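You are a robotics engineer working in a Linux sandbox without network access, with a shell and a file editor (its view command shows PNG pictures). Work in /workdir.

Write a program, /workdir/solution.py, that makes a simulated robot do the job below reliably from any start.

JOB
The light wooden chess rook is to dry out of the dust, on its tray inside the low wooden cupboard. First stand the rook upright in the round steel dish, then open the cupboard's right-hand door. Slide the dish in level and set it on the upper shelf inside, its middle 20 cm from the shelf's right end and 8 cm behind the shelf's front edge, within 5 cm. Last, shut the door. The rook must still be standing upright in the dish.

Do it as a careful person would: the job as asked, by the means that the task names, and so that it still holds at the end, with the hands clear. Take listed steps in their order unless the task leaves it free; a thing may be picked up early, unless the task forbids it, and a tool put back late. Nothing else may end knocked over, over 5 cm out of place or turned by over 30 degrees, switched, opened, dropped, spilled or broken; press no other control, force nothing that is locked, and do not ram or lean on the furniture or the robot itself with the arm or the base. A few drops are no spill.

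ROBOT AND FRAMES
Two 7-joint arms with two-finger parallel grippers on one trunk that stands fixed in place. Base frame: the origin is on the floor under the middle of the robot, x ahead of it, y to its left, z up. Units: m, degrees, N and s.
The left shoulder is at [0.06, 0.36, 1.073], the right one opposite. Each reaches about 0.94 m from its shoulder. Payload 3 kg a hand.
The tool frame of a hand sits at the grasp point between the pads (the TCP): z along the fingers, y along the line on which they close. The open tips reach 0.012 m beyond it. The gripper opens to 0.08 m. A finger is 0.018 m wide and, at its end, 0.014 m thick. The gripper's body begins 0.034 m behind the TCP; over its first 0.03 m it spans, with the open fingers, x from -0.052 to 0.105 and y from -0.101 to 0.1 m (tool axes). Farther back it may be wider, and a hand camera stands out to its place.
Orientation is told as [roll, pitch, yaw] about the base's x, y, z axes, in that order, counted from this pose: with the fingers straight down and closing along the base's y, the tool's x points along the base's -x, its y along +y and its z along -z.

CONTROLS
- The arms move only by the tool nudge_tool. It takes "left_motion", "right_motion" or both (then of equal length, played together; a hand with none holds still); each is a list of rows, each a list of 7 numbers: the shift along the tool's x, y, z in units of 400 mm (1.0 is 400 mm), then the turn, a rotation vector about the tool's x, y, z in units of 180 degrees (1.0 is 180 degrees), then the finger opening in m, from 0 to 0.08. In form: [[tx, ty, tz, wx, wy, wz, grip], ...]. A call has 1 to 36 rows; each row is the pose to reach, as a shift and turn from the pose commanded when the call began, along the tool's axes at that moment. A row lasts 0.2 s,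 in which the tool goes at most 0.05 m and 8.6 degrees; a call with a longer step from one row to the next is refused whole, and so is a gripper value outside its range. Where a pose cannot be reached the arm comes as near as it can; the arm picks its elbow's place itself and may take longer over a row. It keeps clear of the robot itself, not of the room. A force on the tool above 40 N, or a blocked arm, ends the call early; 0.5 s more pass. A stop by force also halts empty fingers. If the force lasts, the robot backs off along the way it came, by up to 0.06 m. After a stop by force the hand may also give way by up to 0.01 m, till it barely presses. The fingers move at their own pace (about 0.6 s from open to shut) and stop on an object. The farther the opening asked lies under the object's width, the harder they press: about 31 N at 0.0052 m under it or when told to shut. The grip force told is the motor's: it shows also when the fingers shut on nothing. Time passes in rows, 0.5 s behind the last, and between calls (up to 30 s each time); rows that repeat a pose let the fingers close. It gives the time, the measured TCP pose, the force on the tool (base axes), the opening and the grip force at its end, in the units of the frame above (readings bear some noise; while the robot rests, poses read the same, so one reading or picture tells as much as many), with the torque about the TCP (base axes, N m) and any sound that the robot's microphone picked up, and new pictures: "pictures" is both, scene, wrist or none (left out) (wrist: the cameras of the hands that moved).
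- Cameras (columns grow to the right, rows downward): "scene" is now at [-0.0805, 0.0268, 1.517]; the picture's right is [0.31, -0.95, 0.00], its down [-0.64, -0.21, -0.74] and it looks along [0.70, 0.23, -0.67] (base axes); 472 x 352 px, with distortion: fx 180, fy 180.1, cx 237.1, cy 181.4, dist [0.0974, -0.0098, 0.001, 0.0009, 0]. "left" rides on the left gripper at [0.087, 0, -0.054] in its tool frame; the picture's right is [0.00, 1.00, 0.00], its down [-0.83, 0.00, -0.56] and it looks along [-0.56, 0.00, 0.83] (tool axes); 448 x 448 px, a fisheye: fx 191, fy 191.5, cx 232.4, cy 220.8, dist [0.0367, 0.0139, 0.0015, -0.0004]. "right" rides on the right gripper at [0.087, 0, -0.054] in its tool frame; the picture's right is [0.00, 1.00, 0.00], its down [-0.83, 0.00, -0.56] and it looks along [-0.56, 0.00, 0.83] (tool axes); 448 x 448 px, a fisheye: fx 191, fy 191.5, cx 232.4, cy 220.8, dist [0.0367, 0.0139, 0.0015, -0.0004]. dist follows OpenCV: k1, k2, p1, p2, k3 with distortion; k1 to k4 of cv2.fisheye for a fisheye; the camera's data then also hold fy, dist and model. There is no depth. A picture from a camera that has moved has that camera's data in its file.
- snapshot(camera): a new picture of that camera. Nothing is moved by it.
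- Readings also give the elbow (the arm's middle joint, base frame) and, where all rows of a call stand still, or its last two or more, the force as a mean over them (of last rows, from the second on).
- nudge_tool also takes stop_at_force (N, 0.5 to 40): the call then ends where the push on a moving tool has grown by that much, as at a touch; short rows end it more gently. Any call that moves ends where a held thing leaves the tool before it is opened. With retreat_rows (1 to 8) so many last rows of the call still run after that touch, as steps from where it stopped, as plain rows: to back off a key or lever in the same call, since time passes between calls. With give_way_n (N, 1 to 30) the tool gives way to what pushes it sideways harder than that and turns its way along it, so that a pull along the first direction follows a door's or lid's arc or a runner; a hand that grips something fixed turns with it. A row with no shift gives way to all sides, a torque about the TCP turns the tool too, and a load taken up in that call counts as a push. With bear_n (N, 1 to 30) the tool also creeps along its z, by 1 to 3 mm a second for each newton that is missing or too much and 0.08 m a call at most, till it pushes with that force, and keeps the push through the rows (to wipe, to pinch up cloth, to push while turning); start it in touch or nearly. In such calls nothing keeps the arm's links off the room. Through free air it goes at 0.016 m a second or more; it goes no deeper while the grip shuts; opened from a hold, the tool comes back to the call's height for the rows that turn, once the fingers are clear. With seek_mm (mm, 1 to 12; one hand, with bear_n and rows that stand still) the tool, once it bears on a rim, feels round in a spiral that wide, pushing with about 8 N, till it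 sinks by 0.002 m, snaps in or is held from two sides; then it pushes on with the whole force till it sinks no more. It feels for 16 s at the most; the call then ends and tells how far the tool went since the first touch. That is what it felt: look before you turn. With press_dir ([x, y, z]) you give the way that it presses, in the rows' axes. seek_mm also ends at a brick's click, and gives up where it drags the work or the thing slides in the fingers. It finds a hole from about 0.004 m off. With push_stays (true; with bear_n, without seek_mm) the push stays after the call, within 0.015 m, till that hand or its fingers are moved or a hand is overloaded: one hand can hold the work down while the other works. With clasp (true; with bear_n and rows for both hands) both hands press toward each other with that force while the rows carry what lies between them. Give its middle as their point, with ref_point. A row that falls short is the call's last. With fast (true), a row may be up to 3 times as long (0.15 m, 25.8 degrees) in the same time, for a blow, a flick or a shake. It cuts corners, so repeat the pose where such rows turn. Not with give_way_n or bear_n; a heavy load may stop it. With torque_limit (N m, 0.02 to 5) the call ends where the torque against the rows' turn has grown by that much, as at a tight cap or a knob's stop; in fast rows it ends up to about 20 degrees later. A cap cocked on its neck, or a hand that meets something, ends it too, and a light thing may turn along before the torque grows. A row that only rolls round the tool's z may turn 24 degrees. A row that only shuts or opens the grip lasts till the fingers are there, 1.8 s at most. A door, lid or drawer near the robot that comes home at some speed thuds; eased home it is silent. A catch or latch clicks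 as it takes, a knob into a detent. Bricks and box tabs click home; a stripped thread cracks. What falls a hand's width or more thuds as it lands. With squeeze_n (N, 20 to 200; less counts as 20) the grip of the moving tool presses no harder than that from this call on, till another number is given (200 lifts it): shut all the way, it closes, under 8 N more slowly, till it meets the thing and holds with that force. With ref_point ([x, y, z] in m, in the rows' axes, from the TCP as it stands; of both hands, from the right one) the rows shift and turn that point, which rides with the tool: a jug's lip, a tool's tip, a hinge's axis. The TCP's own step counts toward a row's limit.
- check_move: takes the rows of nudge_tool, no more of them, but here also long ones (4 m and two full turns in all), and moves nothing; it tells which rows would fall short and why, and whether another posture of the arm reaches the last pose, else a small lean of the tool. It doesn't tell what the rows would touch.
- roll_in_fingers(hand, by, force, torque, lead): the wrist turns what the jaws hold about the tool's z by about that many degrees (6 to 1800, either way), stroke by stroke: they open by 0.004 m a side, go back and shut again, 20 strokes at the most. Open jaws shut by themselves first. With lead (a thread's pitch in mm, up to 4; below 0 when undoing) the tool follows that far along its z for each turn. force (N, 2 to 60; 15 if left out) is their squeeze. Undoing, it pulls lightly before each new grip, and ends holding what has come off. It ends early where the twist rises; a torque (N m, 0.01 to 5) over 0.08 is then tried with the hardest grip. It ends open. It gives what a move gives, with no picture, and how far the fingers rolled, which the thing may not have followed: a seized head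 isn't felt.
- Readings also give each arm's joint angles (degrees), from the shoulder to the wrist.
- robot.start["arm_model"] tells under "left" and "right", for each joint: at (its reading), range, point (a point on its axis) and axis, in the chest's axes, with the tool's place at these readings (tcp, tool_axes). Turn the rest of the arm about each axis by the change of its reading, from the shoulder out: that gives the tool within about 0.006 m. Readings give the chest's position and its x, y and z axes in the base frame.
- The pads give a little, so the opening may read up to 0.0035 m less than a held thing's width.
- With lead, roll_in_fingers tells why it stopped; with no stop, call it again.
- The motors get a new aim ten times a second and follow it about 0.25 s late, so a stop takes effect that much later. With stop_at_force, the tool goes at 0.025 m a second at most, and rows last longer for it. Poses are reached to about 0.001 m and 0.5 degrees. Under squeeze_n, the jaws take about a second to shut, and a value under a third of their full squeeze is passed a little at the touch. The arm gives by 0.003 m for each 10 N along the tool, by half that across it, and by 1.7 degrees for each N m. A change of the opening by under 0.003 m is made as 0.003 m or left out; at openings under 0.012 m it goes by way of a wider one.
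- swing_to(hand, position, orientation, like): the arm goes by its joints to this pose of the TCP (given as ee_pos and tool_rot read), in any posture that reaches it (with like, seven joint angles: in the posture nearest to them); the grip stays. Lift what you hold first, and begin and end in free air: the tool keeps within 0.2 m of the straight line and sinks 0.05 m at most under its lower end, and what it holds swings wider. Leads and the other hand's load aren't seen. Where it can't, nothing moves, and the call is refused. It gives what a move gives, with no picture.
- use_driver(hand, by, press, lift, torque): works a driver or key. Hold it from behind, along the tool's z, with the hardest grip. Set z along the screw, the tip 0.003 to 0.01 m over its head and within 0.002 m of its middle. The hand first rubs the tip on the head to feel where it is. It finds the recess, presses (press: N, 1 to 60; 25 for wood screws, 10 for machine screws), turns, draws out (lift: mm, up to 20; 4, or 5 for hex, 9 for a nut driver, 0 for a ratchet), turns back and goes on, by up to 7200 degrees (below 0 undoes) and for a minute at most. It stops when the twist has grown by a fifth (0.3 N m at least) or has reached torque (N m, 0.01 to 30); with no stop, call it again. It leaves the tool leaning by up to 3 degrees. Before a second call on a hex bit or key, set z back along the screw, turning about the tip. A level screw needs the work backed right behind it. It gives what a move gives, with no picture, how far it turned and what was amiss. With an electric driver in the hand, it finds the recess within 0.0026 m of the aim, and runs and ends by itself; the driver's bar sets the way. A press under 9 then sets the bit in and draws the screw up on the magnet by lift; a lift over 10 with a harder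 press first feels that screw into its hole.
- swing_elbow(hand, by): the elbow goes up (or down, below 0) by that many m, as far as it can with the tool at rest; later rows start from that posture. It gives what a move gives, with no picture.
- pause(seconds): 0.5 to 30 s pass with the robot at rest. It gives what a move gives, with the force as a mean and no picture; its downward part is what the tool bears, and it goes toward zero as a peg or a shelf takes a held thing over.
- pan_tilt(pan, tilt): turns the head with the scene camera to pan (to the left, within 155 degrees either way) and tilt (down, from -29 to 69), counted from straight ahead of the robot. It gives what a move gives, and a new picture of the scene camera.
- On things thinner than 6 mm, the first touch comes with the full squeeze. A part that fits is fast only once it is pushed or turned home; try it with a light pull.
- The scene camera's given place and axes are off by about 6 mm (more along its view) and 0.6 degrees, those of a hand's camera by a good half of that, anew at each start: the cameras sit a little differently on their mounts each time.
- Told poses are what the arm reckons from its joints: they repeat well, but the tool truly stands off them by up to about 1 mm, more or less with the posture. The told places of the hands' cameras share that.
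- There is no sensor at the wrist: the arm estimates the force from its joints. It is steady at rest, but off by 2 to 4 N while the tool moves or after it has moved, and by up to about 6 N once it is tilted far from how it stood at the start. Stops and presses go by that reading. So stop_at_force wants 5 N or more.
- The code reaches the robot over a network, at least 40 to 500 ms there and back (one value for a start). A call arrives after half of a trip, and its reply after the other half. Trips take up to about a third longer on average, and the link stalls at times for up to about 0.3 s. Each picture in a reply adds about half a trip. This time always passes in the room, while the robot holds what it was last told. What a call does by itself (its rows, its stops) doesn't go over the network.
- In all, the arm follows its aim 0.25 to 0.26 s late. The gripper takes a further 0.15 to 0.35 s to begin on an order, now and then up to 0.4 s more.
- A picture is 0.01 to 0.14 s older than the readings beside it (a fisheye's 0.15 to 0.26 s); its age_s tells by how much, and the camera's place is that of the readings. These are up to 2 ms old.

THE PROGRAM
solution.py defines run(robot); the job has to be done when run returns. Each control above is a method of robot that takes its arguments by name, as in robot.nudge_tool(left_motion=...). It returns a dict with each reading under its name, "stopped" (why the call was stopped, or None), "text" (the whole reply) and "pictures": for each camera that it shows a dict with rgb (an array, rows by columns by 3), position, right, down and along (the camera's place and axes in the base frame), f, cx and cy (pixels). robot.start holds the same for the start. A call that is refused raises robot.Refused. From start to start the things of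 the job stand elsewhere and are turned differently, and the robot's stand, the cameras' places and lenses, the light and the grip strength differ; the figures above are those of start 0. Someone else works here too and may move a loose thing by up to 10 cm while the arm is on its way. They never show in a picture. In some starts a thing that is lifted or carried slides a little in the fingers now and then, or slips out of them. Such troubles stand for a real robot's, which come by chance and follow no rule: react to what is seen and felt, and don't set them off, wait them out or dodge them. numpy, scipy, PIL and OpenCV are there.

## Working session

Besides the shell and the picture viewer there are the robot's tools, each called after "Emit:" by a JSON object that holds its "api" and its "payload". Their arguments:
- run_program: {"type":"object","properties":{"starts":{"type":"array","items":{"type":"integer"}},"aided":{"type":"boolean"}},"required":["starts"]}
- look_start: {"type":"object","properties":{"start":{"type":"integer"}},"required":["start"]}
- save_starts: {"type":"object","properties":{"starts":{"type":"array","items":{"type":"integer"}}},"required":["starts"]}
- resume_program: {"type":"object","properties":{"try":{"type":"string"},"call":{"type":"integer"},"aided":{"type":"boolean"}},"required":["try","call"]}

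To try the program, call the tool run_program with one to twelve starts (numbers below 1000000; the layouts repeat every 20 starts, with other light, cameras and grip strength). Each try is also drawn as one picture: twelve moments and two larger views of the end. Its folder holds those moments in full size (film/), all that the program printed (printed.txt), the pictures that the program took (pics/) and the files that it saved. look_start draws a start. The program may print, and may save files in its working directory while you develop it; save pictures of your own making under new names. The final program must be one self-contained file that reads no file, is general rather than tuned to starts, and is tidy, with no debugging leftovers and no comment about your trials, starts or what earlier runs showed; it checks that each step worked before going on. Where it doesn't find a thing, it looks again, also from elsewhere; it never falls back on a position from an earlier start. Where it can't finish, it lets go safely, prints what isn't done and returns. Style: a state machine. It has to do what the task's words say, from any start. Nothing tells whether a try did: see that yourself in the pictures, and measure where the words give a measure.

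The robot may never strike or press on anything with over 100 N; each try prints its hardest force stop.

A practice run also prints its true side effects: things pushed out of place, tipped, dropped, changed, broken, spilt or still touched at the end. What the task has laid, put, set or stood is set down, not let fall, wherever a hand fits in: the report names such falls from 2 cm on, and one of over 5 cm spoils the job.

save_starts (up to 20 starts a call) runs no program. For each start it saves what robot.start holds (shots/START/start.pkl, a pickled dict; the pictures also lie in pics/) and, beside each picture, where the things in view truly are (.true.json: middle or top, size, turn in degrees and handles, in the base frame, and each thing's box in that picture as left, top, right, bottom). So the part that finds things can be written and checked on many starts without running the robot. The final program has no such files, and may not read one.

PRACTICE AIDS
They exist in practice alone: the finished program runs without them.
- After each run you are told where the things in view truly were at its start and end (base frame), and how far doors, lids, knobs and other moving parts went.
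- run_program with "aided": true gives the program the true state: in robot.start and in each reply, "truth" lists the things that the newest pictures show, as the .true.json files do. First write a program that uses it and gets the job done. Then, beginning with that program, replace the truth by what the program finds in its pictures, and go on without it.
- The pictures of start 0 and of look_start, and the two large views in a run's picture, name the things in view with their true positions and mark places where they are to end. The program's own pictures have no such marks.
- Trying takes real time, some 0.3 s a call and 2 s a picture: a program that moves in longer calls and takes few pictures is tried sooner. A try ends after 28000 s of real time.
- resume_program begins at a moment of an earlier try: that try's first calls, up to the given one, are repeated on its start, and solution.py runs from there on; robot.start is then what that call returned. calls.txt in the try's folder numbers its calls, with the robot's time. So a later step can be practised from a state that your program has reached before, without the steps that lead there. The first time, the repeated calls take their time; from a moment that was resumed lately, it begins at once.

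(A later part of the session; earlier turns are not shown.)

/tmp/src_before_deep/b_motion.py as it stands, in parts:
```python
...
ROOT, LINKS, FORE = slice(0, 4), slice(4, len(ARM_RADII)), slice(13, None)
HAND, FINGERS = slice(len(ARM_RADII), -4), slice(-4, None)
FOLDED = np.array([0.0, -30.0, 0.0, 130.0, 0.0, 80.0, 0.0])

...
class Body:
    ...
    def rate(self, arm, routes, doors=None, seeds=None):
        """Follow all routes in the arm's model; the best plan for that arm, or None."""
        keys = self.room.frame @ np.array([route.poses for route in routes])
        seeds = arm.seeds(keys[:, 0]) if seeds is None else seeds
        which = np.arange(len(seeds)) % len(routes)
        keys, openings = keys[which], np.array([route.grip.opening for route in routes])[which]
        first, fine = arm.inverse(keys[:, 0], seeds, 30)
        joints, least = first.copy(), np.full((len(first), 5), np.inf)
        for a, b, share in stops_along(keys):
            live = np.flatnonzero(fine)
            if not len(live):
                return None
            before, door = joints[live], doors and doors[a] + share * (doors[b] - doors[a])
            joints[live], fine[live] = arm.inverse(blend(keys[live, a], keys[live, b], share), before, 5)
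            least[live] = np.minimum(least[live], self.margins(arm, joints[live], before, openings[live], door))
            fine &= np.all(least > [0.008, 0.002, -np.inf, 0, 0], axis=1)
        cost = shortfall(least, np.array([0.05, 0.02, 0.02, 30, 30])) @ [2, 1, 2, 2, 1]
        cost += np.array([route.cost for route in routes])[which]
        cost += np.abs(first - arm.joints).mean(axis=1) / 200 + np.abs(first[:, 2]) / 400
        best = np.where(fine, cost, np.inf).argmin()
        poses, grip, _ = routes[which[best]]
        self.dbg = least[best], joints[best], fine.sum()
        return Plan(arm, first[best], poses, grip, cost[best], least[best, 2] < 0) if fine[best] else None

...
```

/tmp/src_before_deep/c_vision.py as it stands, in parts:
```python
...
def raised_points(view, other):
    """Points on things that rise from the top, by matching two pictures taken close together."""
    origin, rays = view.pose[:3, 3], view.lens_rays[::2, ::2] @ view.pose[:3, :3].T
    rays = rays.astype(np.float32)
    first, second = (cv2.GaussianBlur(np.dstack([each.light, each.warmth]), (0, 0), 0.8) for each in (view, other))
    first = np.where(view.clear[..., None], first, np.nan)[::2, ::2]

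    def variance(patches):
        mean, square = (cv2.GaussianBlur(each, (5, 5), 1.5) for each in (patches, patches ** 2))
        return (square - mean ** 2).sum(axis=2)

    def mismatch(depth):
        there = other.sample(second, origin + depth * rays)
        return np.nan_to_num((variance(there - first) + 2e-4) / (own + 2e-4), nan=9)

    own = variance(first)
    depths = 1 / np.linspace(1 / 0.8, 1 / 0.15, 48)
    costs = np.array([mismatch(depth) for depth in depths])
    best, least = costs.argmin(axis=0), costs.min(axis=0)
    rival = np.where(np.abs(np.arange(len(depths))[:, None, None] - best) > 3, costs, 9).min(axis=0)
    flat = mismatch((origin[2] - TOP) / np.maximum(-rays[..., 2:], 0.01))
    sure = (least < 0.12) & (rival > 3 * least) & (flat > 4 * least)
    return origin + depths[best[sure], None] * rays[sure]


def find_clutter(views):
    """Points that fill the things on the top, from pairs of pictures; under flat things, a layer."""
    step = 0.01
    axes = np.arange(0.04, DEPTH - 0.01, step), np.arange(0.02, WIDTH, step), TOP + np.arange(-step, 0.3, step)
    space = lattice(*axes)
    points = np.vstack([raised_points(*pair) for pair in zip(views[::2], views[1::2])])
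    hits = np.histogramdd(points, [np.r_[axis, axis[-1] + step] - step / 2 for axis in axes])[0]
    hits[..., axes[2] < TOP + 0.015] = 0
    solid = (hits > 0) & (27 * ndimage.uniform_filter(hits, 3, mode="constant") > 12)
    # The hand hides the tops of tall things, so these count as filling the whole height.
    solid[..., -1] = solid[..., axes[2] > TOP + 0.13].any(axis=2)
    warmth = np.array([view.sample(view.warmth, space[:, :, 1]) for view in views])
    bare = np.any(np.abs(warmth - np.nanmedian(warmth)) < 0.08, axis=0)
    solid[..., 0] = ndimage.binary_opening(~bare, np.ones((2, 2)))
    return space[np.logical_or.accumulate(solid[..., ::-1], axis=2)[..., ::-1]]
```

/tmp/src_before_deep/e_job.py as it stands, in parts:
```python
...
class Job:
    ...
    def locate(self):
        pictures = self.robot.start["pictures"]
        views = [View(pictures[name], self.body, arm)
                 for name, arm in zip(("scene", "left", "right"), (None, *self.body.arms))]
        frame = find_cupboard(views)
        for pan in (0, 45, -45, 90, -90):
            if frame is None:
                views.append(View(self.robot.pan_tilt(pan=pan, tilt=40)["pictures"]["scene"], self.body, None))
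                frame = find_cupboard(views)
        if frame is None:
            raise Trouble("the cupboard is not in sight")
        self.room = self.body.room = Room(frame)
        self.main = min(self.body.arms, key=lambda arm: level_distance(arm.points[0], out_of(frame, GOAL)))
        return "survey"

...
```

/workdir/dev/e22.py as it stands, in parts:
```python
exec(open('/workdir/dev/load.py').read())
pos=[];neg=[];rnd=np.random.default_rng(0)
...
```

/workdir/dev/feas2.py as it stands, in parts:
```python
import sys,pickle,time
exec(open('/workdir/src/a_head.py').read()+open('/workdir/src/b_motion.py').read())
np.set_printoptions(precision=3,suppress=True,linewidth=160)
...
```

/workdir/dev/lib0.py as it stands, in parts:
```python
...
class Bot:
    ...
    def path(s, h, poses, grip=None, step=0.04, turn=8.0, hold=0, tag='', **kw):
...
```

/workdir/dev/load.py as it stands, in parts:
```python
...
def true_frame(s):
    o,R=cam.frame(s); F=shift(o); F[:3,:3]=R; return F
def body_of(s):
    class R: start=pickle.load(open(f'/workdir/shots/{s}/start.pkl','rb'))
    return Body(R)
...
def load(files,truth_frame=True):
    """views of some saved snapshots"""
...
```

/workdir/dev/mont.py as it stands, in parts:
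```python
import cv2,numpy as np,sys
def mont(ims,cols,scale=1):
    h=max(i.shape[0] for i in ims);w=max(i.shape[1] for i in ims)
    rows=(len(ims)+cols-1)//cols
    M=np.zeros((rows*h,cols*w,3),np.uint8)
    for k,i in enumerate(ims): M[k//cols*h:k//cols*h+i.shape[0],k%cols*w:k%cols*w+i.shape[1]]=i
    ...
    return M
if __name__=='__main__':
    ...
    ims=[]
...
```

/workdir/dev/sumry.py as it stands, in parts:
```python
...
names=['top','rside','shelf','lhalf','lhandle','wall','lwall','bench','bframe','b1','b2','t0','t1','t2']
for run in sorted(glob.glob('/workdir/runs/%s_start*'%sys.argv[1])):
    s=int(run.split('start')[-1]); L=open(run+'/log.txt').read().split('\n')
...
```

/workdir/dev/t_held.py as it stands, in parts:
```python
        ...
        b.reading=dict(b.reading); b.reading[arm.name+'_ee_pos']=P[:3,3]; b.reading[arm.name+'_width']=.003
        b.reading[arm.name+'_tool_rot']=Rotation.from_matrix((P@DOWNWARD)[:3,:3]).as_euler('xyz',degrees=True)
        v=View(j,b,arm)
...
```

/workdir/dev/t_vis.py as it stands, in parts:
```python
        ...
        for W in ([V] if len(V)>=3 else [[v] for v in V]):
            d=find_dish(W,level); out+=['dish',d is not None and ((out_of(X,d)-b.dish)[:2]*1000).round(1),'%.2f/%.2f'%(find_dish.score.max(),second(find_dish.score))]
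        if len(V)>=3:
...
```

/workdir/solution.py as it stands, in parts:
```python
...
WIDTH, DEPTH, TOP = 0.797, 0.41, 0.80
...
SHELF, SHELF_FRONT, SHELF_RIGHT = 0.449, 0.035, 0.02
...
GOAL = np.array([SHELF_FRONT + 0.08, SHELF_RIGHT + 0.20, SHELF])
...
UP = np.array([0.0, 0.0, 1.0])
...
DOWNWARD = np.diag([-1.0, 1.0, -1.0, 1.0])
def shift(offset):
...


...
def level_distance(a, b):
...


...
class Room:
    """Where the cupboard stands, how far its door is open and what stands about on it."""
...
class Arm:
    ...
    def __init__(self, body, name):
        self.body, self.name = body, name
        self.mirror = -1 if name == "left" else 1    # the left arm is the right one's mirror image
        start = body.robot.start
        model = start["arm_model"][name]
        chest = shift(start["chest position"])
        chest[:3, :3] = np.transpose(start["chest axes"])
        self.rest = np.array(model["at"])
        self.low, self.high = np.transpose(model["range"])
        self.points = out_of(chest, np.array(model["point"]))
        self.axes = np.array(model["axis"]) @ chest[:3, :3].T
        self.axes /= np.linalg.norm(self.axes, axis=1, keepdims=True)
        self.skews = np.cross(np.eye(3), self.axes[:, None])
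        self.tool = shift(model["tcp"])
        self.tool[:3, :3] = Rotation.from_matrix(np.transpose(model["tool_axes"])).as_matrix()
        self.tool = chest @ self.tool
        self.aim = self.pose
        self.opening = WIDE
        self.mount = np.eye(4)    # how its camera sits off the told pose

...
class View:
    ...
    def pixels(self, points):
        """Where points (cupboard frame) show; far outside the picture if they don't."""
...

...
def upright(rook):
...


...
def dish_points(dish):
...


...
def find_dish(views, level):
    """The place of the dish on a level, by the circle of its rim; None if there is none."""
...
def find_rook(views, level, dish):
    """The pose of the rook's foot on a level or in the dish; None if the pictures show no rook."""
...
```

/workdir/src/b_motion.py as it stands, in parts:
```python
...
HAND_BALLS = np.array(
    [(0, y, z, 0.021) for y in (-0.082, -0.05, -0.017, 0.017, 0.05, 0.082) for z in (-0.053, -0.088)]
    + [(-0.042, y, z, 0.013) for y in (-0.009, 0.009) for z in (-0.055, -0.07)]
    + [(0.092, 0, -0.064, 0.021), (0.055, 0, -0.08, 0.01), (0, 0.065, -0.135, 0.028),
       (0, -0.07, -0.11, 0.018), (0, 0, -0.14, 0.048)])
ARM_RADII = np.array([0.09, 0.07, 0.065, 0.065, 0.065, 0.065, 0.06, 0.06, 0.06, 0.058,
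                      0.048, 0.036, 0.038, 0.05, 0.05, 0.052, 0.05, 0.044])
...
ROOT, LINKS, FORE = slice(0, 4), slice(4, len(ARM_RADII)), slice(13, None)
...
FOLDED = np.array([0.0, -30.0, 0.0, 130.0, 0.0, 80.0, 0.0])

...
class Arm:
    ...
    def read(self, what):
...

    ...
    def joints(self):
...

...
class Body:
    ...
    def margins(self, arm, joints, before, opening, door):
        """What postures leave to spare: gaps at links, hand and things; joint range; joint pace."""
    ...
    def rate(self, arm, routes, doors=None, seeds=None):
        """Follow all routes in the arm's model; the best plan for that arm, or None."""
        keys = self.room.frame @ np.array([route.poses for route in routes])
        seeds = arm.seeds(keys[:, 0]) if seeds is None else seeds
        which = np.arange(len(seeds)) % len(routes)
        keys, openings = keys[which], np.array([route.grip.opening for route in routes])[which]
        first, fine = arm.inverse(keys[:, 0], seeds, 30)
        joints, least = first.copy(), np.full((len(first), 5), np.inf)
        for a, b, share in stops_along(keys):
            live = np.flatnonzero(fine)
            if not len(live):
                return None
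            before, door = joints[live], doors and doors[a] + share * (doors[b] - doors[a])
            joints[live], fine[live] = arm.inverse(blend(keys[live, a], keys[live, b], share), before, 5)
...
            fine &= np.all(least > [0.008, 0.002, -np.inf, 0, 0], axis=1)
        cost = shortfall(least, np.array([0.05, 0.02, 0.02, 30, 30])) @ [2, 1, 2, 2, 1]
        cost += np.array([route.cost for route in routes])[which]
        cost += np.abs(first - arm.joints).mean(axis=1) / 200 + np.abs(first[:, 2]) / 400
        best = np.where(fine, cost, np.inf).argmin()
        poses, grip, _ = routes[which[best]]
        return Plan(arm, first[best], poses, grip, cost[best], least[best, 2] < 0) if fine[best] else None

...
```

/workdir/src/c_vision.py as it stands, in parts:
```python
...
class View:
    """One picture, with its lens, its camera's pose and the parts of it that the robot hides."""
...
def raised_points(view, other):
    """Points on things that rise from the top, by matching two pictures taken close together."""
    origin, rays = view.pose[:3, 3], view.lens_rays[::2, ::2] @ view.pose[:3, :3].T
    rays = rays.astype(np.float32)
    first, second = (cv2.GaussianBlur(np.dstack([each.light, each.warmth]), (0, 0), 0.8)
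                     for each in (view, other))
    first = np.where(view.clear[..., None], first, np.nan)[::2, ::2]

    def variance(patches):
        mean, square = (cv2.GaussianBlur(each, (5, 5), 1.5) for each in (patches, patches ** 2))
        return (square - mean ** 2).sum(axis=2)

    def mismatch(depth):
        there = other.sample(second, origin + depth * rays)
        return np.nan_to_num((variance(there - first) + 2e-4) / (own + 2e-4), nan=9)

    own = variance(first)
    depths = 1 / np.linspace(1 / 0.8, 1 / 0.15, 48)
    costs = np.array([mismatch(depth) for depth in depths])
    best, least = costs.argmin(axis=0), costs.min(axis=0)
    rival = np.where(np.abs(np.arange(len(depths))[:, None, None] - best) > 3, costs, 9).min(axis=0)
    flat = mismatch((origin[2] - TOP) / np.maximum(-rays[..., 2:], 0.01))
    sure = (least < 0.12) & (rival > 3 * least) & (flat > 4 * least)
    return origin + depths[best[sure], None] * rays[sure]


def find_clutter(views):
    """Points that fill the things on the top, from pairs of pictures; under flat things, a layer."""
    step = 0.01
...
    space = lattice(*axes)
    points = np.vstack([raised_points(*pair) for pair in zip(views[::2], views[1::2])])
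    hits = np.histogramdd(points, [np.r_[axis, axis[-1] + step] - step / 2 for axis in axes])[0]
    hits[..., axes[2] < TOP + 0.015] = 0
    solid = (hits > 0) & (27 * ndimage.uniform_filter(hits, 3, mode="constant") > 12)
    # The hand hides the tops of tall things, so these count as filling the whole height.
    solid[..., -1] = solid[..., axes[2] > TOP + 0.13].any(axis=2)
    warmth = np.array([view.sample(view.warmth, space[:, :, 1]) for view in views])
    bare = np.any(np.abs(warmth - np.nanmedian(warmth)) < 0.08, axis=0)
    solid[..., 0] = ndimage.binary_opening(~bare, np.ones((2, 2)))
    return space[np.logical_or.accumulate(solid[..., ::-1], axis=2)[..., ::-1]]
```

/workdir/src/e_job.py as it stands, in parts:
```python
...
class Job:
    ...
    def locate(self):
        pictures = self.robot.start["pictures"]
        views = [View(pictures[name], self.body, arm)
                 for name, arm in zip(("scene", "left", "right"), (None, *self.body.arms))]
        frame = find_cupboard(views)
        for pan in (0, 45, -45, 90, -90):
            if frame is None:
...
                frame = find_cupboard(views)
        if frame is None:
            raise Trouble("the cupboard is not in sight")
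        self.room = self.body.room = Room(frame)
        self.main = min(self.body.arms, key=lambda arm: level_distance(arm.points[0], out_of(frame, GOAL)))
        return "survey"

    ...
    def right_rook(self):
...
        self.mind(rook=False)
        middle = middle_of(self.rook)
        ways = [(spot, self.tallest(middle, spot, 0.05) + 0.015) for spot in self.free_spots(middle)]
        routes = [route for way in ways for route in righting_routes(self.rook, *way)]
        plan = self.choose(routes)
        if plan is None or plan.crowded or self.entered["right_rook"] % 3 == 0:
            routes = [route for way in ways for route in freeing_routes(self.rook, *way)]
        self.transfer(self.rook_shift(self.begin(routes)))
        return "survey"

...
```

```bash
cd /workdir && python3 - <<'EOF'
def sub(p,*pairs):
    s=open(p).read()
    for a,b in pairs:
        if s.count(a)!=1: print('SKIP',p,a[:50],s.count(a)); continue
        s=s.replace(a,b)
    open(p,'w').write(s)
sub('src/b_motion.py',
 ("            least[live] = np.minimum(least[live], self.margins(arm, joints[live], before, openings[live], door))\n",
  "            margins = self.margins(arm, joints[live], before, openings[live], door)\n            least[live] = np.minimum(least[live], margins)\n"),
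 ("HAND, FINGERS = slice(len(ARM_RADII), -4), slice(-4, None)\n","HAND = slice(len(ARM_RADII), -len(FINGER_RADII))\n"),
 ("RADII = np.concatenate([ARM_RADII, HAND_BALLS[:, 3], [0.011, 0.012] * 2])\n","FINGER_RADII = np.array([0.011, 0.012] * 2)\nRADII = np.concatenate([ARM_RADII, HAND_BALLS[:, 3], FINGER_RADII])\n"))
sub('src/c_vision.py',
 ("    first, second = (cv2.GaussianBlur(np.dstack([each.light, each.warmth]), (0, 0), 0.8) for each in (view, other))\n",
  "    first, second = (cv2.GaussianBlur(np.dstack([each.light, each.warmth]), (0, 0), 0.8)\n                     for each in (view, other))\n"),
 ("    axes = np.arange(0.04, DEPTH - 0.01, step), np.arange(0.02, WIDTH, step), TOP + np.arange(-step, 0.3, step)\n",
  "    axes = (np.arange(0.04, DEPTH - 0.01, step), np.arange(0.02, WIDTH, step),\n            TOP + np.arange(-step, 0.3, step))\n"))
sub('src/e_job.py',
 ('                views.append(View(self.robot.pan_tilt(pan=pan, tilt=40)["pictures"]["scene"], self.body, None))\n',
  '                pictures = self.robot.pan_tilt(pan=pan, tilt=40)["pictures"]\n                views.append(View(pictures["scene"], self.body, None))\n'),
 ('"""Stand the fallen rook up; where there is no room for that, or it keeps failing, lay it elsewhere."""','"""Stand the fallen rook up; without room for that, and at every third go, lay it elsewhere."""'))
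EOF
cat src/*.py > solution.py; awk 'length>110{print NR": "length": "$0}' solution.py; python3 -c "import solution; print(len(solution.RADII), solution.HAND)"; grep -n "dbg\|\.score =\|\.fits =\|\.best =\|DEV" solution.py; md5sum solution.py
```

```text
43 slice(18, -4, None)
4773c9a0099dba32b10d9173729ef886  solution.py
```

Emit:
{"api": "run_program", "payload": {"starts": [200,201,202,203,204,205,206,207,208,209]}}

```text
start 200: the program ran to its end; ended at 252 s after 145 calls; force stops 0; side effects: none; picture: runs/022_start200/film.png
truly, at the start (base frame, m): chess rook middle [0.564, 0.606, 0.828], turned 65.0 degrees; parts dish top [0.629, 0.496, 0.814], turned -12.0 degrees; right paint cupboard door middle [0.591, 0.345, 0.441], turned to 0.0 degrees (shut 0.0, open 108.0); steel parts dish middle [0.629, 0.496, 0.817], turned -12.0 degrees; spray bottle trigger middle [0.776, 0.615, 1.025], turned to -0.0 degrees (shut 0.0, open 20.0); duster middle [0.444, 0.779, 0.803], its own corners [[0.218, 0.765, 0.803], [0.456, 0.554, 0.803], [0.668, 0.793, 0.804], [0.431, 1.003, 0.806]], 100% lying open; sanding block middle [0.707, 0.679, 0.815], turned 35.0 degrees; lid middle [0.75, 0.354, 0.863], turned -30.0 degrees; spray bottle middle [0.806, 0.594, 0.935], turned -35.0 degrees; white paint pot middle [0.75, 0.354, 0.833], turned -30.0 degrees
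truly, at the end (base frame, m): right paint cupboard door middle [0.591, 0.345, 0.441], turned to -0.0 degrees (shut 0.0, open 108.0); duster middle [0.444, 0.779, 0.803], its own corners [[0.218, 0.765, 0.803], [0.456, 0.554, 0.803], [0.668, 0.793, 0.804], [0.431, 1.003, 0.806]], 100% lying open
truly, parts that move: right paint cupboard door turns from 0 (shut) to 108 (open) degrees: 0 at the start, 0 to 90.3 on the way, -0 at the end; spray bottle trigger turns from 0 (shut) to 20 (open) degrees: -0 at the start, -0 to -0 on the way, -0 at the end; left paint cupboard door turns from 0 (shut) to 108 (open) degrees: 0 at the start, 0 to 0 on the way, 0 at the end; left outlet switch turns from -12 (shut) to 12 (open) degrees: -12 at the start, -12 to -12 on the way, -12 at the end
The job is done.

start 201: the program ran to its end; ended at 272 s after 146 calls; force stops 0; side effects: none; picture: runs/022_start201/film.png
truly, at the start (base frame, m): chess rook middle [0.586, 0.568, 0.828], turned -100.0 degrees; parts dish top [0.691, 0.466, 0.814], turned 37.0 degrees; right paint cupboard door middle [0.626, 0.31, 0.441], turned to 0.0 degrees (shut 0.0, open 108.0); steel parts dish middle [0.691, 0.466, 0.817], turned 37.0 degrees; lid middle [0.785, 0.319, 0.863], turned -30.0 degrees; motor lead middle [0.888, -0.141, 0.811]
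truly, at the end (base frame, m): right paint cupboard door middle [0.626, 0.31, 0.441], turned to -0.0 degrees (shut 0.0, open 108.0); duster middle [0.479, 0.744, 0.803], its own corners [[0.254, 0.73, 0.803], [0.491, 0.519, 0.803], [0.703, 0.757, 0.804], [0.466, 0.967, 0.806]], 100% lying open
truly, parts that move: right paint cupboard door turns from 0 (shut) to 108 (open) degrees: 0 at the start, 0 to 90 on the way, -0 at the end; spray bottle trigger turns from 0 (shut) to 20 (open) degrees: -0 at the start, -0 to -0 on the way, -0 at the end; left paint cupboard door turns from 0 (shut) to 108 (open) degrees: 0 at the start, 0 to 0 on the way, 0 at the end; left outlet switch turns from -12 (shut) to 12 (open) degrees: -12 at the start, -12 to -12 on the way, -12 at the end
The job is done.

start 202: the program ran to its end; ended at 268 s after 156 calls; force stops 0; side effects: none; picture: runs/022_start202/film.png
truly, at the start (base frame, m): chess rook middle [0.527, 0.433, 0.828], turned -157.0 degrees; parts dish top [0.594, 0.344, 0.814], turned 134.0 degrees; right paint cupboard door middle [0.591, 0.204, 0.441], turned to 0.0 degrees (shut 0.0, open 108.0); steel parts dish middle [0.594, 0.344, 0.817], turned 134.0 degrees; spray bottle trigger middle [0.776, 0.474, 1.025], turned to -0.0 degrees (shut 0.0, open 20.0); duster middle [0.444, 0.638, 0.803], its own corners [[0.218, 0.624, 0.803], [0.455, 0.413, 0.803], [0.668, 0.651, 0.804], [0.431, 0.861, 0.806]], 100% lying open; sanding block middle [0.707, 0.538, 0.815], turned 35.0 degrees; spray bottle middle [0.806, 0.453, 0.935], turned -35.0 degrees; lid middle [0.749, 0.212, 0.863], turned -30.0 degrees; white paint pot middle [0.749, 0.212, 0.833], turned -30.0 degrees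; lid middle [0.898, 0.347, 1.01], turned -45.0 degrees; water bottle middle [0.898, 0.347, 0.906], turned -45.0 degrees
truly, at the end (base frame, m): right paint cupboard door middle [0.591, 0.204, 0.441], turned to -0.0 degrees (shut 0.0, open 108.0); duster middle [0.444, 0.638, 0.803], its own corners [[0.218, 0.624, 0.803], [0.455, 0.413, 0.803], [0.668, 0.651, 0.804], [0.431, 0.861, 0.806]], 100% lying open
truly, parts that move: right paint cupboard door turns from 0 (shut) to 108 (open) degrees: 0 at the start, 0 to 90 on the way, -0 at the end; spray bottle trigger turns from 0 (shut) to 20 (open) degrees: -0 at the start, -0 to -0 on the way, -0 at the end; left paint cupboard door turns from 0 (shut) to 108 (open) degrees: 0 at the start, 0 to 0 on the way, 0 at the end; left outlet switch turns from -12 (shut) to 12 (open) degrees: -12 at the start, -12 to -12 on the way, -12 at the end
The job is done.

start 203: the program ran to its end; ended at 278 s after 146 calls; force stops 0; side effects: none; picture: runs/022_start203/film.png
truly, at the start (base frame, m): chess rook middle [0.47, 0.429, 0.828], turned -52.0 degrees; parts dish top [0.547, 0.356, 0.814], turned -37.0 degrees; right paint cupboard door middle [0.52, 0.203, 0.441], turned to 0.0 degrees (shut 0.0, open 108.0); steel parts dish middle [0.547, 0.356, 0.817], turned -37.0 degrees; spray bottle trigger middle [0.705, 0.474, 1.025], turned to -0.0 degrees (shut 0.0, open 20.0); lid middle [0.679, 0.212, 0.863], turned -30.0 degrees; spray bottle middle [0.735, 0.453, 0.935], turned -35.0 degrees; sanding block middle [0.636, 0.537, 0.815], turned 35.0 degrees; white paint pot middle [0.679, 0.212, 0.833], turned -30.0 degrees; duster middle [0.373, 0.637, 0.803], its own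 corners [[0.148, 0.624, 0.803], [0.385, 0.412, 0.803], [0.597, 0.651, 0.804], [0.361, 0.861, 0.806]], 100% lying open; motor lead plug middle [0.861, -0.093, 0.852], turned -45.0 degrees; lid middle [0.827, 0.346, 1.01], turned -45.0 degrees; motor lead middle [0.782, -0.247, 0.811]; water bottle middle [0.827, 0.346, 0.906], turned -45.0 degrees; left outlet switch middle [0.916, -0.139, 0.844], turned to -12.0 degrees (shut -12.0, open 12.0)
truly, at the end (base frame, m): right paint cupboard door middle [0.52, 0.203, 0.441], turned to -0.0 degrees (shut 0.0, open 108.0); duster middle [0.373, 0.637, 0.803], its own corners [[0.148, 0.624, 0.803], [0.385, 0.412, 0.803], [0.597, 0.651, 0.804], [0.361, 0.861, 0.806]], 100% lying open
truly, parts that move: right paint cupboard door turns from 0 (shut) to 108 (open) degrees: 0 at the start, 0 to 90.4 on the way, -0 at the end; spray bottle trigger turns from 0 (shut) to 20 (open) degrees: -0 at the start, -0 to -0 on the way, -0 at the end; left outlet switch turns from -12 (shut) to 12 (open) degrees: -12 at the start, -12 to -12 on the way, -12 at the end; left paint cupboard door turns from 0 (shut) to 108 (open) degrees: 0 at the start, 0 to 0 on the way, 0 at the end
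The job is done.

start 204: the program ran to its end; ended at 259 s after 151 calls; force stops 0; side effects: none; picture: runs/022_start204/film.png
truly, at the start (base frame, m): chess rook middle [0.575, 0.56, 0.828], turned -138.0 degrees; parts dish top [0.613, 0.415, 0.814], turned -164.0 degrees; right paint cupboard door middle [0.591, 0.274, 0.441], turned to 0.0 degrees (shut 0.0, open 108.0); steel parts dish middle [0.613, 0.415, 0.817], turned -164.0 degrees; spray bottle trigger middle [0.776, 0.545, 1.025], turned to -0.0 degrees (shut 0.0, open 20.0); duster middle [0.444, 0.708, 0.803], its own corners [[0.218, 0.695, 0.803], [0.455, 0.483, 0.803], [0.668, 0.722, 0.804], [0.431, 0.932, 0.806]], 100% lying open; sanding block middle [0.707, 0.608, 0.815], turned 35.0 degrees
truly, at the end (base frame, m): right paint cupboard door middle [0.591, 0.274, 0.441], turned to -0.0 degrees (shut 0.0, open 108.0); duster middle [0.444, 0.708, 0.803], its own corners [[0.218, 0.695, 0.803], [0.455, 0.483, 0.803], [0.668, 0.722, 0.804], [0.431, 0.932, 0.806]], 100% lying open
truly, parts that move: right paint cupboard door turns from 0 (shut) to 108 (open) degrees: 0 at the start, 0 to 90.4 on the way, -0 at the end; spray bottle trigger turns from 0 (shut) to 20 (open) degrees: -0 at the start, -0 to -0 on the way, -0 at the end; left paint cupboard door turns from 0 (shut) to 108 (open) degrees: 0 at the start, 0 to 0 on the way, 0 at the end; left outlet switch turns from -12 (shut) to 12 (open) degrees: -12 at the start, -12 to -12 on the way, -12 at the end
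The job is done.

start 205: the program ran to its end; ended at 286 s after 170 calls; force stops 0; side effects: none; picture: runs/022_start205/film.png
truly, at the start (base frame, m): chess rook middle [0.535, 0.494, 0.828], turned -158.0 degrees; parts dish top [0.612, 0.425, 0.814], turned -135.0 degrees; right paint cupboard door middle [0.591, 0.274, 0.441], turned to 0.0 degrees (shut 0.0, open 108.0); steel parts dish middle [0.612, 0.425, 0.817], turned -135.0 degrees; lid middle [0.75, 0.283, 0.863], turned -30.0 degrees; spray bottle trigger middle [0.776, 0.544, 1.025], turned to -0.0 degrees (shut 0.0, open 20.0); white paint pot middle [0.75, 0.283, 0.833], turned -30.0 degrees; motor lead plug middle [0.931, -0.022, 0.852], turned -45.0 degrees
truly, at the end (base frame, m): right paint cupboard door middle [0.591, 0.274, 0.441], turned to -0.0 degrees (shut 0.0, open 108.0); duster middle [0.444, 0.708, 0.803], its own corners [[0.218, 0.695, 0.803], [0.456, 0.483, 0.803], [0.668, 0.722, 0.804], [0.431, 0.932, 0.806]], 100% lying open
truly, parts that move: right paint cupboard door turns from 0 (shut) to 108 (open) degrees: 0 at the start, 0 to 90.8 on the way, -0 at the end; spray bottle trigger turns from 0 (shut) to 20 (open) degrees: -0 at the start, -0 to -0 on the way, -0 at the end; left paint cupboard door turns from 0 (shut) to 108 (open) degrees: 0 at the start, 0 to 0 on the way, 0 at the end; left outlet switch turns from -12 (shut) to 12 (open) degrees: -12 at the start, -12 to -12 on the way, -12 at the end
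move_rook: the rook is no longer where it was
The job is done.

start 206: the program ran to its end; ended at 766 s after 461 calls; force stops 0; side effects: none; picture: runs/022_start206/film.png
truly, at the start (base frame, m): chess rook middle [0.58, 0.535, 0.828], turned 57.0 degrees; parts dish top [0.642, 0.437, 0.814], turned -45.0 degrees; right paint cupboard door middle [0.627, 0.309, 0.441], turned to 0.0 degrees (shut 0.0, open 108.0); steel parts dish middle [0.642, 0.437, 0.817], turned -45.0 degrees; spray bottle trigger middle [0.811, 0.58, 1.025], turned to -0.0 degrees (shut 0.0, open 20.0); duster middle [0.479, 0.744, 0.803], its own corners [[0.254, 0.73, 0.803], [0.491, 0.518, 0.803], [0.703, 0.757, 0.804], [0.467, 0.967, 0.806]], 100% lying open; sanding block middle [0.742, 0.643, 0.815], turned 35.0 degrees; lid middle [0.785, 0.318, 0.863], turned -30.0 degrees; spray bottle middle [0.841, 0.559, 0.935], turned -35.0 degrees; white paint pot middle [0.785, 0.318, 0.833], turned -30.0 degrees
truly, at the end (base frame, m): right paint cupboard door middle [0.627, 0.309, 0.441], turned to 0.0 degrees (shut 0.0, open 108.0); duster middle [0.479, 0.744, 0.803], its own corners [[0.254, 0.73, 0.803], [0.491, 0.518, 0.803], [0.703, 0.757, 0.804], [0.467, 0.967, 0.806]], 100% lying open
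truly, parts that move: right paint cupboard door turns from 0 (shut) to 108 (open) degrees: 0 at the start, 0 to 90.4 on the way, 0 at the end; spray bottle trigger turns from 0 (shut) to 20 (open) degrees: -0 at the start, -0 to -0 on the way, -0 at the end; left paint cupboard door turns from 0 (shut) to 108 (open) degrees: 0 at the start, 0 to 0 on the way, 0 at the end
stow_dish: stopped in row 9 (left hand): the held thing left the tool; the commanded pose is now the measured one
right_rook: stopped in row 2 (left hand): the held thing left the tool; the commanded pose is now the measured one
right_rook: stopped in row 4 (left hand): the held thing left the tool; the commanded pose is now the measured one
right_rook: the load does not come to stand where it should
The job is done.

start 207: the program ran to its end; ended at 288 s after 170 calls; force stops 0; side effects: none; picture: runs/022_start207/film.png
truly, at the start (base frame, m): chess rook middle [0.616, 0.564, 0.828], turned -151.0 degrees; parts dish top [0.607, 0.402, 0.814], turned -45.0 degrees; right paint cupboard door middle [0.591, 0.274, 0.441], turned to 0.0 degrees (shut 0.0, open 108.0); steel parts dish middle [0.607, 0.402, 0.817], turned -45.0 degrees; duster middle [0.444, 0.708, 0.803], its own corners [[0.218, 0.695, 0.803], [0.456, 0.483, 0.803], [0.668, 0.722, 0.804], [0.431, 0.932, 0.806]], 100% lying open; lid middle [0.75, 0.283, 0.863], turned -30.0 degrees; white paint pot middle [0.75, 0.283, 0.833], turned -30.0 degrees
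truly, at the end (base frame, m): right paint cupboard door middle [0.591, 0.274, 0.441], turned to -0.0 degrees (shut 0.0, open 108.0); duster middle [0.444, 0.708, 0.803], its own corners [[0.218, 0.695, 0.803], [0.456, 0.483, 0.803], [0.668, 0.722, 0.804], [0.431, 0.932, 0.806]], 100% lying open
truly, parts that move: right paint cupboard door turns from 0 (shut) to 108 (open) degrees: 0 at the start, 0 to 90.6 on the way, -0 at the end; spray bottle trigger turns from 0 (shut) to 20 (open) degrees: -0 at the start, -0 to -0 on the way, -0 at the end; left paint cupboard door turns from 0 (shut) to 108 (open) degrees: 0 at the start, 0 to 0 on the way, 0 at the end; left outlet switch turns from -12 (shut) to 12 (open) degrees: -12 at the start, -12 to -12 on the way, -12 at the end
move_rook: the rook is no longer where it was
The job is done.

start 208: the program ran to its end; ended at 286 s after 146 calls; force stops 0; side effects: none; picture: runs/022_start208/film.png
truly, at the start (base frame, m): chess rook middle [0.605, 0.737, 0.828], turned -106.0 degrees; parts dish top [0.732, 0.631, 0.814], turned 64.0 degrees; right paint cupboard door middle [0.662, 0.486, 0.441], turned to 0.0 degrees (shut 0.0, open 108.0); steel parts dish middle [0.732, 0.631, 0.817], turned 64.0 degrees; motor lead middle [0.923, 0.036, 0.811]
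truly, at the end (base frame, m): right paint cupboard door middle [0.662, 0.486, 0.441], turned to -0.0 degrees (shut 0.0, open 108.0)
truly, parts that move: right paint cupboard door turns from 0 (shut) to 108 (open) degrees: 0 at the start, 0 to 90.5 on the way, -0 at the end; spray bottle trigger turns from 0 (shut) to 20 (open) degrees: -0 at the start, -0 to -0 on the way, -0 at the end; left paint cupboard door turns from 0 (shut) to 108 (open) degrees: 0 at the start, 0 to 0 on the way, 0 at the end; left outlet switch turns from -12 (shut) to 12 (open) degrees: -12 at the start, -12 to -12 on the way, -12 at the end
The job is done.

start 209: the program ran to its end; ended at 272 s after 156 calls; force stops 0; side effects: none; picture: runs/022_start209/film.png
truly, at the start (base frame, m): chess rook middle [0.542, 0.459, 0.828], turned -95.0 degrees; parts dish top [0.639, 0.385, 0.814], turned 72.0 degrees; right paint cupboard door middle [0.627, 0.239, 0.441], turned to 0.0 degrees (shut 0.0, open 108.0); steel parts dish middle [0.639, 0.385, 0.817], turned 72.0 degrees; duster middle [0.479, 0.673, 0.803], its own corners [[0.254, 0.659, 0.803], [0.491, 0.448, 0.803], [0.703, 0.686, 0.804], [0.467, 0.897, 0.806]], 100% lying open; spray bottle trigger middle [0.811, 0.509, 1.025], turned to -0.0 degrees (shut 0.0, open 20.0); lid middle [0.785, 0.247, 0.863], turned -30.0 degrees; sanding block middle [0.742, 0.573, 0.815], turned 35.0 degrees
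truly, at the end (base frame, m): right paint cupboard door middle [0.627, 0.239, 0.441], turned to -0.0 degrees (shut 0.0, open 108.0); duster middle [0.479, 0.673, 0.803], its own corners [[0.254, 0.659, 0.803], [0.491, 0.448, 0.803], [0.703, 0.686, 0.804], [0.467, 0.897, 0.806]], 100% lying open
truly, parts that move: right paint cupboard door turns from 0 (shut) to 108 (open) degrees: 0 at the start, 0 to 89.9 on the way, -0 at the end; spray bottle trigger turns from 0 (shut) to 20 (open) degrees: -0 at the start, -0 to -0 on the way, -0 at the end; left paint cupboard door turns from 0 (shut) to 108 (open) degrees: 0 at the start, 0 to 0 on the way, 0 at the end; left outlet switch turns from -12 (shut) to 12 (open) degrees: -12 at the start, -12 to -12 on the way, -12 at the end
The job is done.
```

```bash
cd /workdir && cat > dev/verify.py <<'EOF'
exec(open('/workdir/dev/load.py').read())
from PIL import Image
ims=[]
for run in sorted(glob.glob('/workdir/runs/%s_start*'%sys.argv[1])):
    s=int(run.split('start')[-1]); b=body_of(s%20); b.room=Room(true_frame(s)); V=[]
    P=[f for f in sorted(glob.glob(run+'/pics/*.json')) if 'true' not in f and json.load(open(f))['position'][2]<.75][-3:]
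    if not P: print(s,'no shelf pictures'); continue
    for f in P:
        arm=b.arms['right' in os.path.basename(f)]; b.reading=b.robot.start
        v0=View(b.robot.start['pictures'][arm.name],b,arm); lens=np.linalg.inv(arm.pose)@v0.told
        j=json.load(open(f)); j['rgb']=np.array(Image.open(f[:-5]+'.png').convert('RGB'))
        told=shift(j['position']); told[:3,:3]=np.transpose([j[a] for a in ('right','down','along')]); T=told@np.linalg.inv(lens)
        b.reading=dict(b.reading); b.reading[arm.name+'_ee_pos']=T[:3,3]; b.reading[arm.name+'_tool_rot']=Rotation.from_matrix((T@DOWNWARD)[:3,:3]).as_euler('xyz',degrees=True)
        v=View(j,b,arm); v.rgb=j['rgb']; V.append(v)
    d=find_dish(V,SHELF); r=None if d is None else find_rook(V,SHELF,d); f=find_rook.fits if r is not None else []
    print(s,'no dish' if d is None else 'from right end %.1f cm, behind front edge %.1f cm, off %.0f mm'%(100*(d[1]-SHELF_RIGHT),100*(d[0]-SHELF_FRONT),1000*level_distance(d,GOAL)),'upright',upright(r), f and '%.2f/%.2f'%(min(x.fun for x in f if len(x.x)==2),min(x.fun for x in f if len(x.x)>2)))
    v=V[1]; k=2; im=cv2.resize(np.clip(v.rgb[...,::-1]*1.3,0,255).astype(np.uint8),None,fx=k,fy=k,interpolation=cv2.INTER_CUBIC)
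    for p in v.pixels(dish_points(GOAL)[60::3]): cv2.circle(im,tuple(int(round(k*x+.5)) for x in p),2,(0,255,0),-1)
    c=np.clip((k*v.pixels(GOAL+.03*UP)).astype(int),150,896-150); im=im[c[1]-150:c[1]+150,c[0]-150:c[0]+150].copy()
    cv2.putText(im,str(s),(4,20),0,.7,(0,255,255),2); ims.append(im)
cv2.imwrite('/tmp/v.png',mont(ims,5))
EOF
python3 dev/verify.py 022; cp solution.py /tmp/solution_022.py
```

```text
200 from right end 20.7 cm, behind front edge 7.6 cm, off 8 mm upright True -0.86/-0.64
201 from right end 19.8 cm, behind front edge 8.2 cm, off 3 mm upright True -0.85/-0.80
202 from right end 20.6 cm, behind front edge 7.5 cm, off 8 mm upright True -0.81/-0.77
203 from right end 20.6 cm, behind front edge 7.4 cm, off 8 mm upright True -0.87/-0.79
204 from right end 20.1 cm, behind front edge 8.2 cm, off 2 mm upright True -0.87/-0.81
205 from right end 20.5 cm, behind front edge 8.2 cm, off 5 mm upright True -0.85/-0.78
206 from right end 19.7 cm, behind front edge 7.2 cm, off 9 mm upright True -0.84/-0.77
207 from right end 20.5 cm, behind front edge 7.4 cm, off 8 mm upright True -0.87/-0.79
208 from right end 19.9 cm, behind front edge 8.9 cm, off 9 mm upright True -0.88/-0.76
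209 from right end 19.8 cm, behind front edge 8.2 cm, off 3 mm upright True -0.86/-0.78
```

View /tmp/v.png

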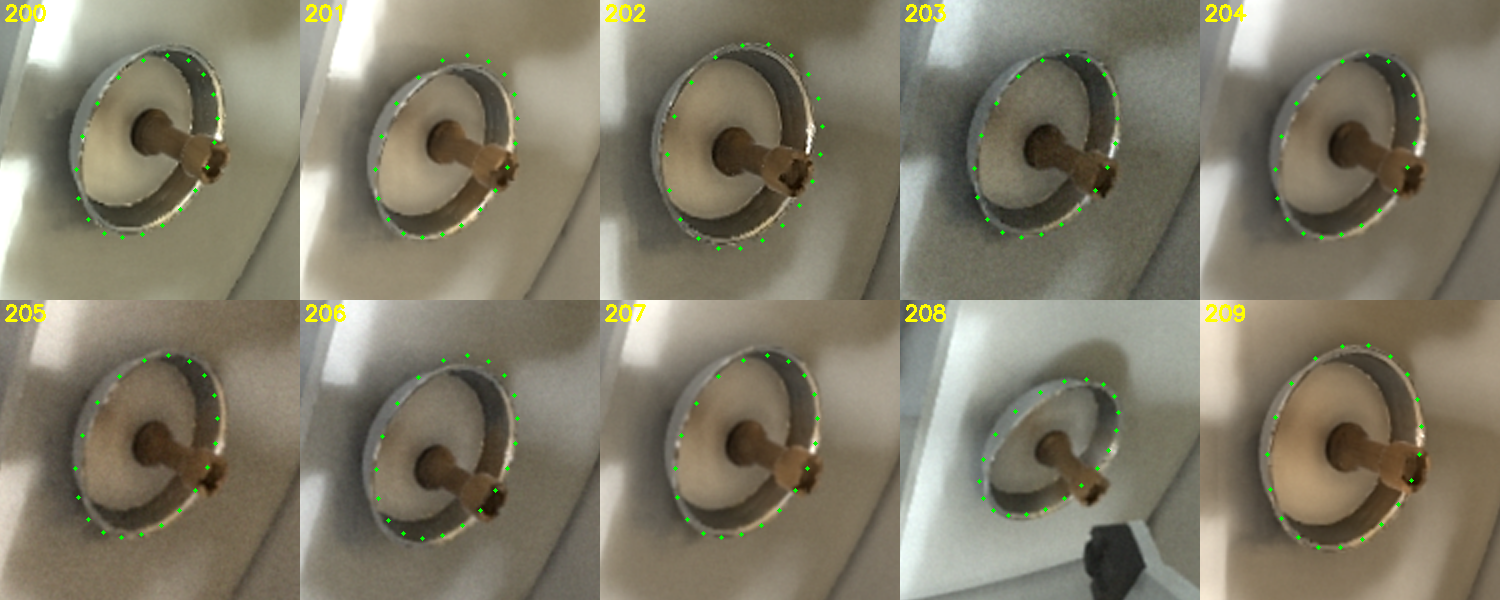

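View /workdir/runs/022_start206/film.png

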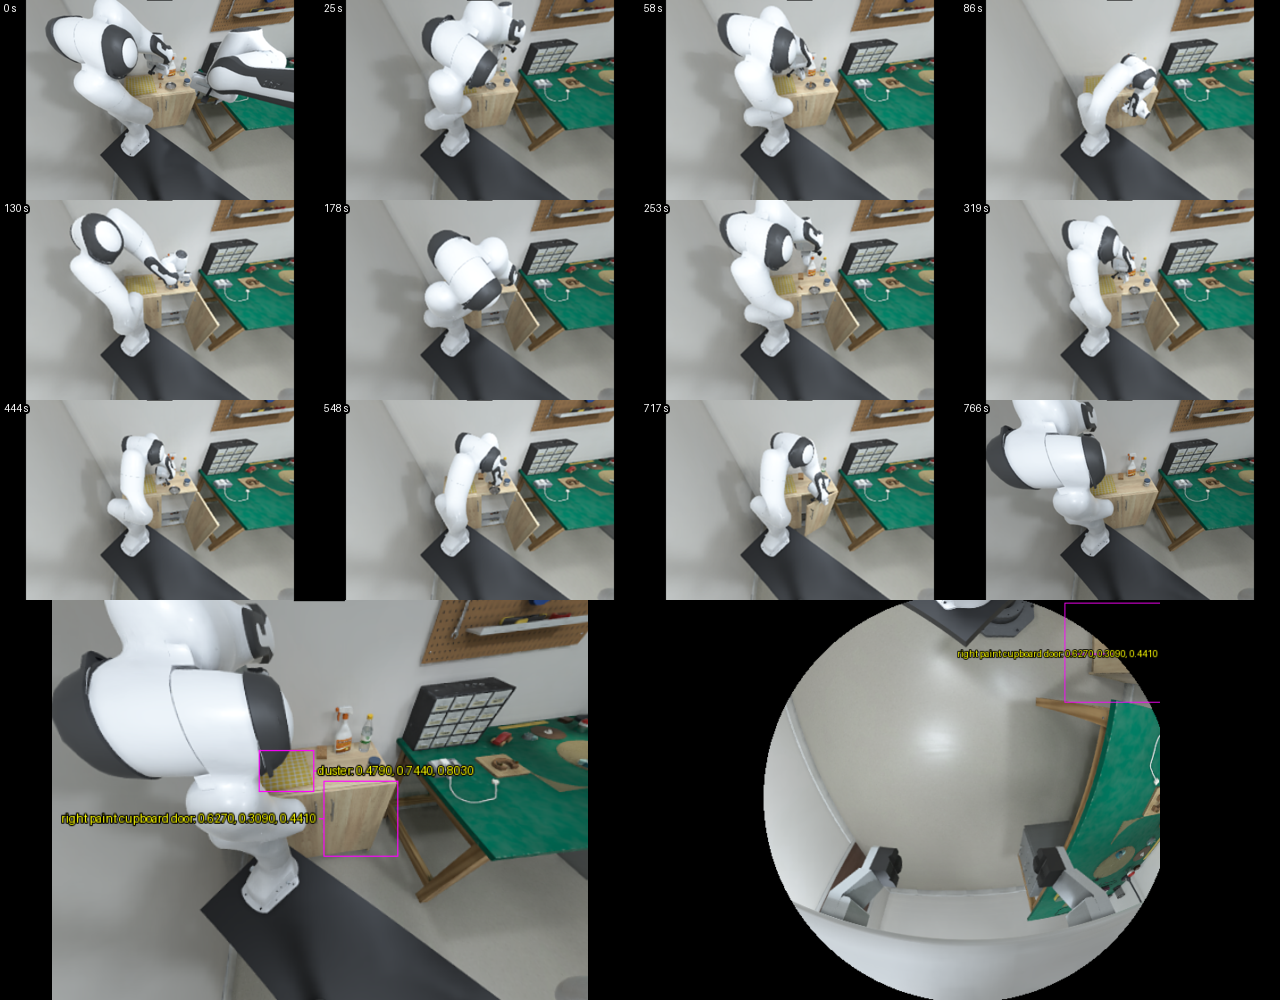

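```bash
cd /workdir && md5sum solution.py && cat src/*.py | md5sum && wc -l solution.py && cat dev/verify.py
```

```text
4773c9a0099dba32b10d9173729ef886  solution.py
4773c9a0099dba32b10d9173729ef886  -
1326 solution.py
exec(open('/workdir/dev/load.py').read())
from PIL import Image
ims=[]
for run in sorted(glob.glob('/workdir/runs/%s_start*'%sys.argv[1])):
    s=int(run.split('start')[-1]); b=body_of(s%20); b.room=Room(true_frame(s)); V=[]
    P=[f for f in sorted(glob.glob(run+'/pics/*.json')) if 'true' not in f and json.load(open(f))['position'][2]<.75][-3:]
    if not P: print(s,'no shelf pictures'); continue
    for f in P:
        arm=b.arms['right' in os.path.basename(f)]; b.reading=b.robot.start
        v0=View(b.robot.start['pictures'][arm.name],b,arm); lens=np.linalg.inv(arm.pose)@v0.told
        j=json.load(open(f)); j['rgb']=np.array(Image.open(f[:-5]+'.png').convert('RGB'))
        told=shift(j['position']); told[:3,:3]=np.transpose([j[a] for a in ('right','down','along')]); T=told@np.linalg.inv(lens)
        b.reading=dict(b.reading); b.reading[arm.name+'_ee_pos']=T[:3,3]; b.reading[arm.name+'_tool_rot']=Rotation.from_matrix((T@DOWNWARD)[:3,:3]).as_euler('xyz',degrees=True)
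        v=View(j,b,arm); v.rgb=j['rgb']; V.append(v)
    d=find_dish(V,SHELF); r=None if d is None else find_rook(V,SHELF,d); f=find_rook.fits if r is not None else []
    print(s,'no dish' if d is None else 'from right end %.1f cm, behind front edge %.1f cm, off %.0f mm'%(100*(d[1]-SHELF_RIGHT),100*(d[0]-SHELF_FRONT),1000*level_distance(d,GOAL)),'upright',upright(r), f and '%.2f/%.2f'%(min(x.fun for x in f if len(x.x)==2),min(x.fun for x in f if len(x.x)>2)))
    v=V[1]; k=2; im=cv2.resize(np.clip(v.rgb[...,::-1]*1.3,0,255).astype(np.uint8),None,fx=k,fy=k,interpolation=cv2.INTER_CUBIC)
    for p in v.pixels(dish_points(GOAL)[60::3]): cv2.circle(im,tuple(int(round(k*x+.5)) for x in p),2,(0,255,0),-1)
    c=np.clip((k*v.pixels(GOAL+.03*UP)).astype(int),150,896-150); im=im[c[1]-150:c[1]+150,c[0]-150:c[0]+150].copy()
    cv2.putText(im,str(s),(4,20),0,.7,(0,255,255),2); ims.append(im)
cv2.imwrite('/tmp/v.png',mont(ims,5))
```

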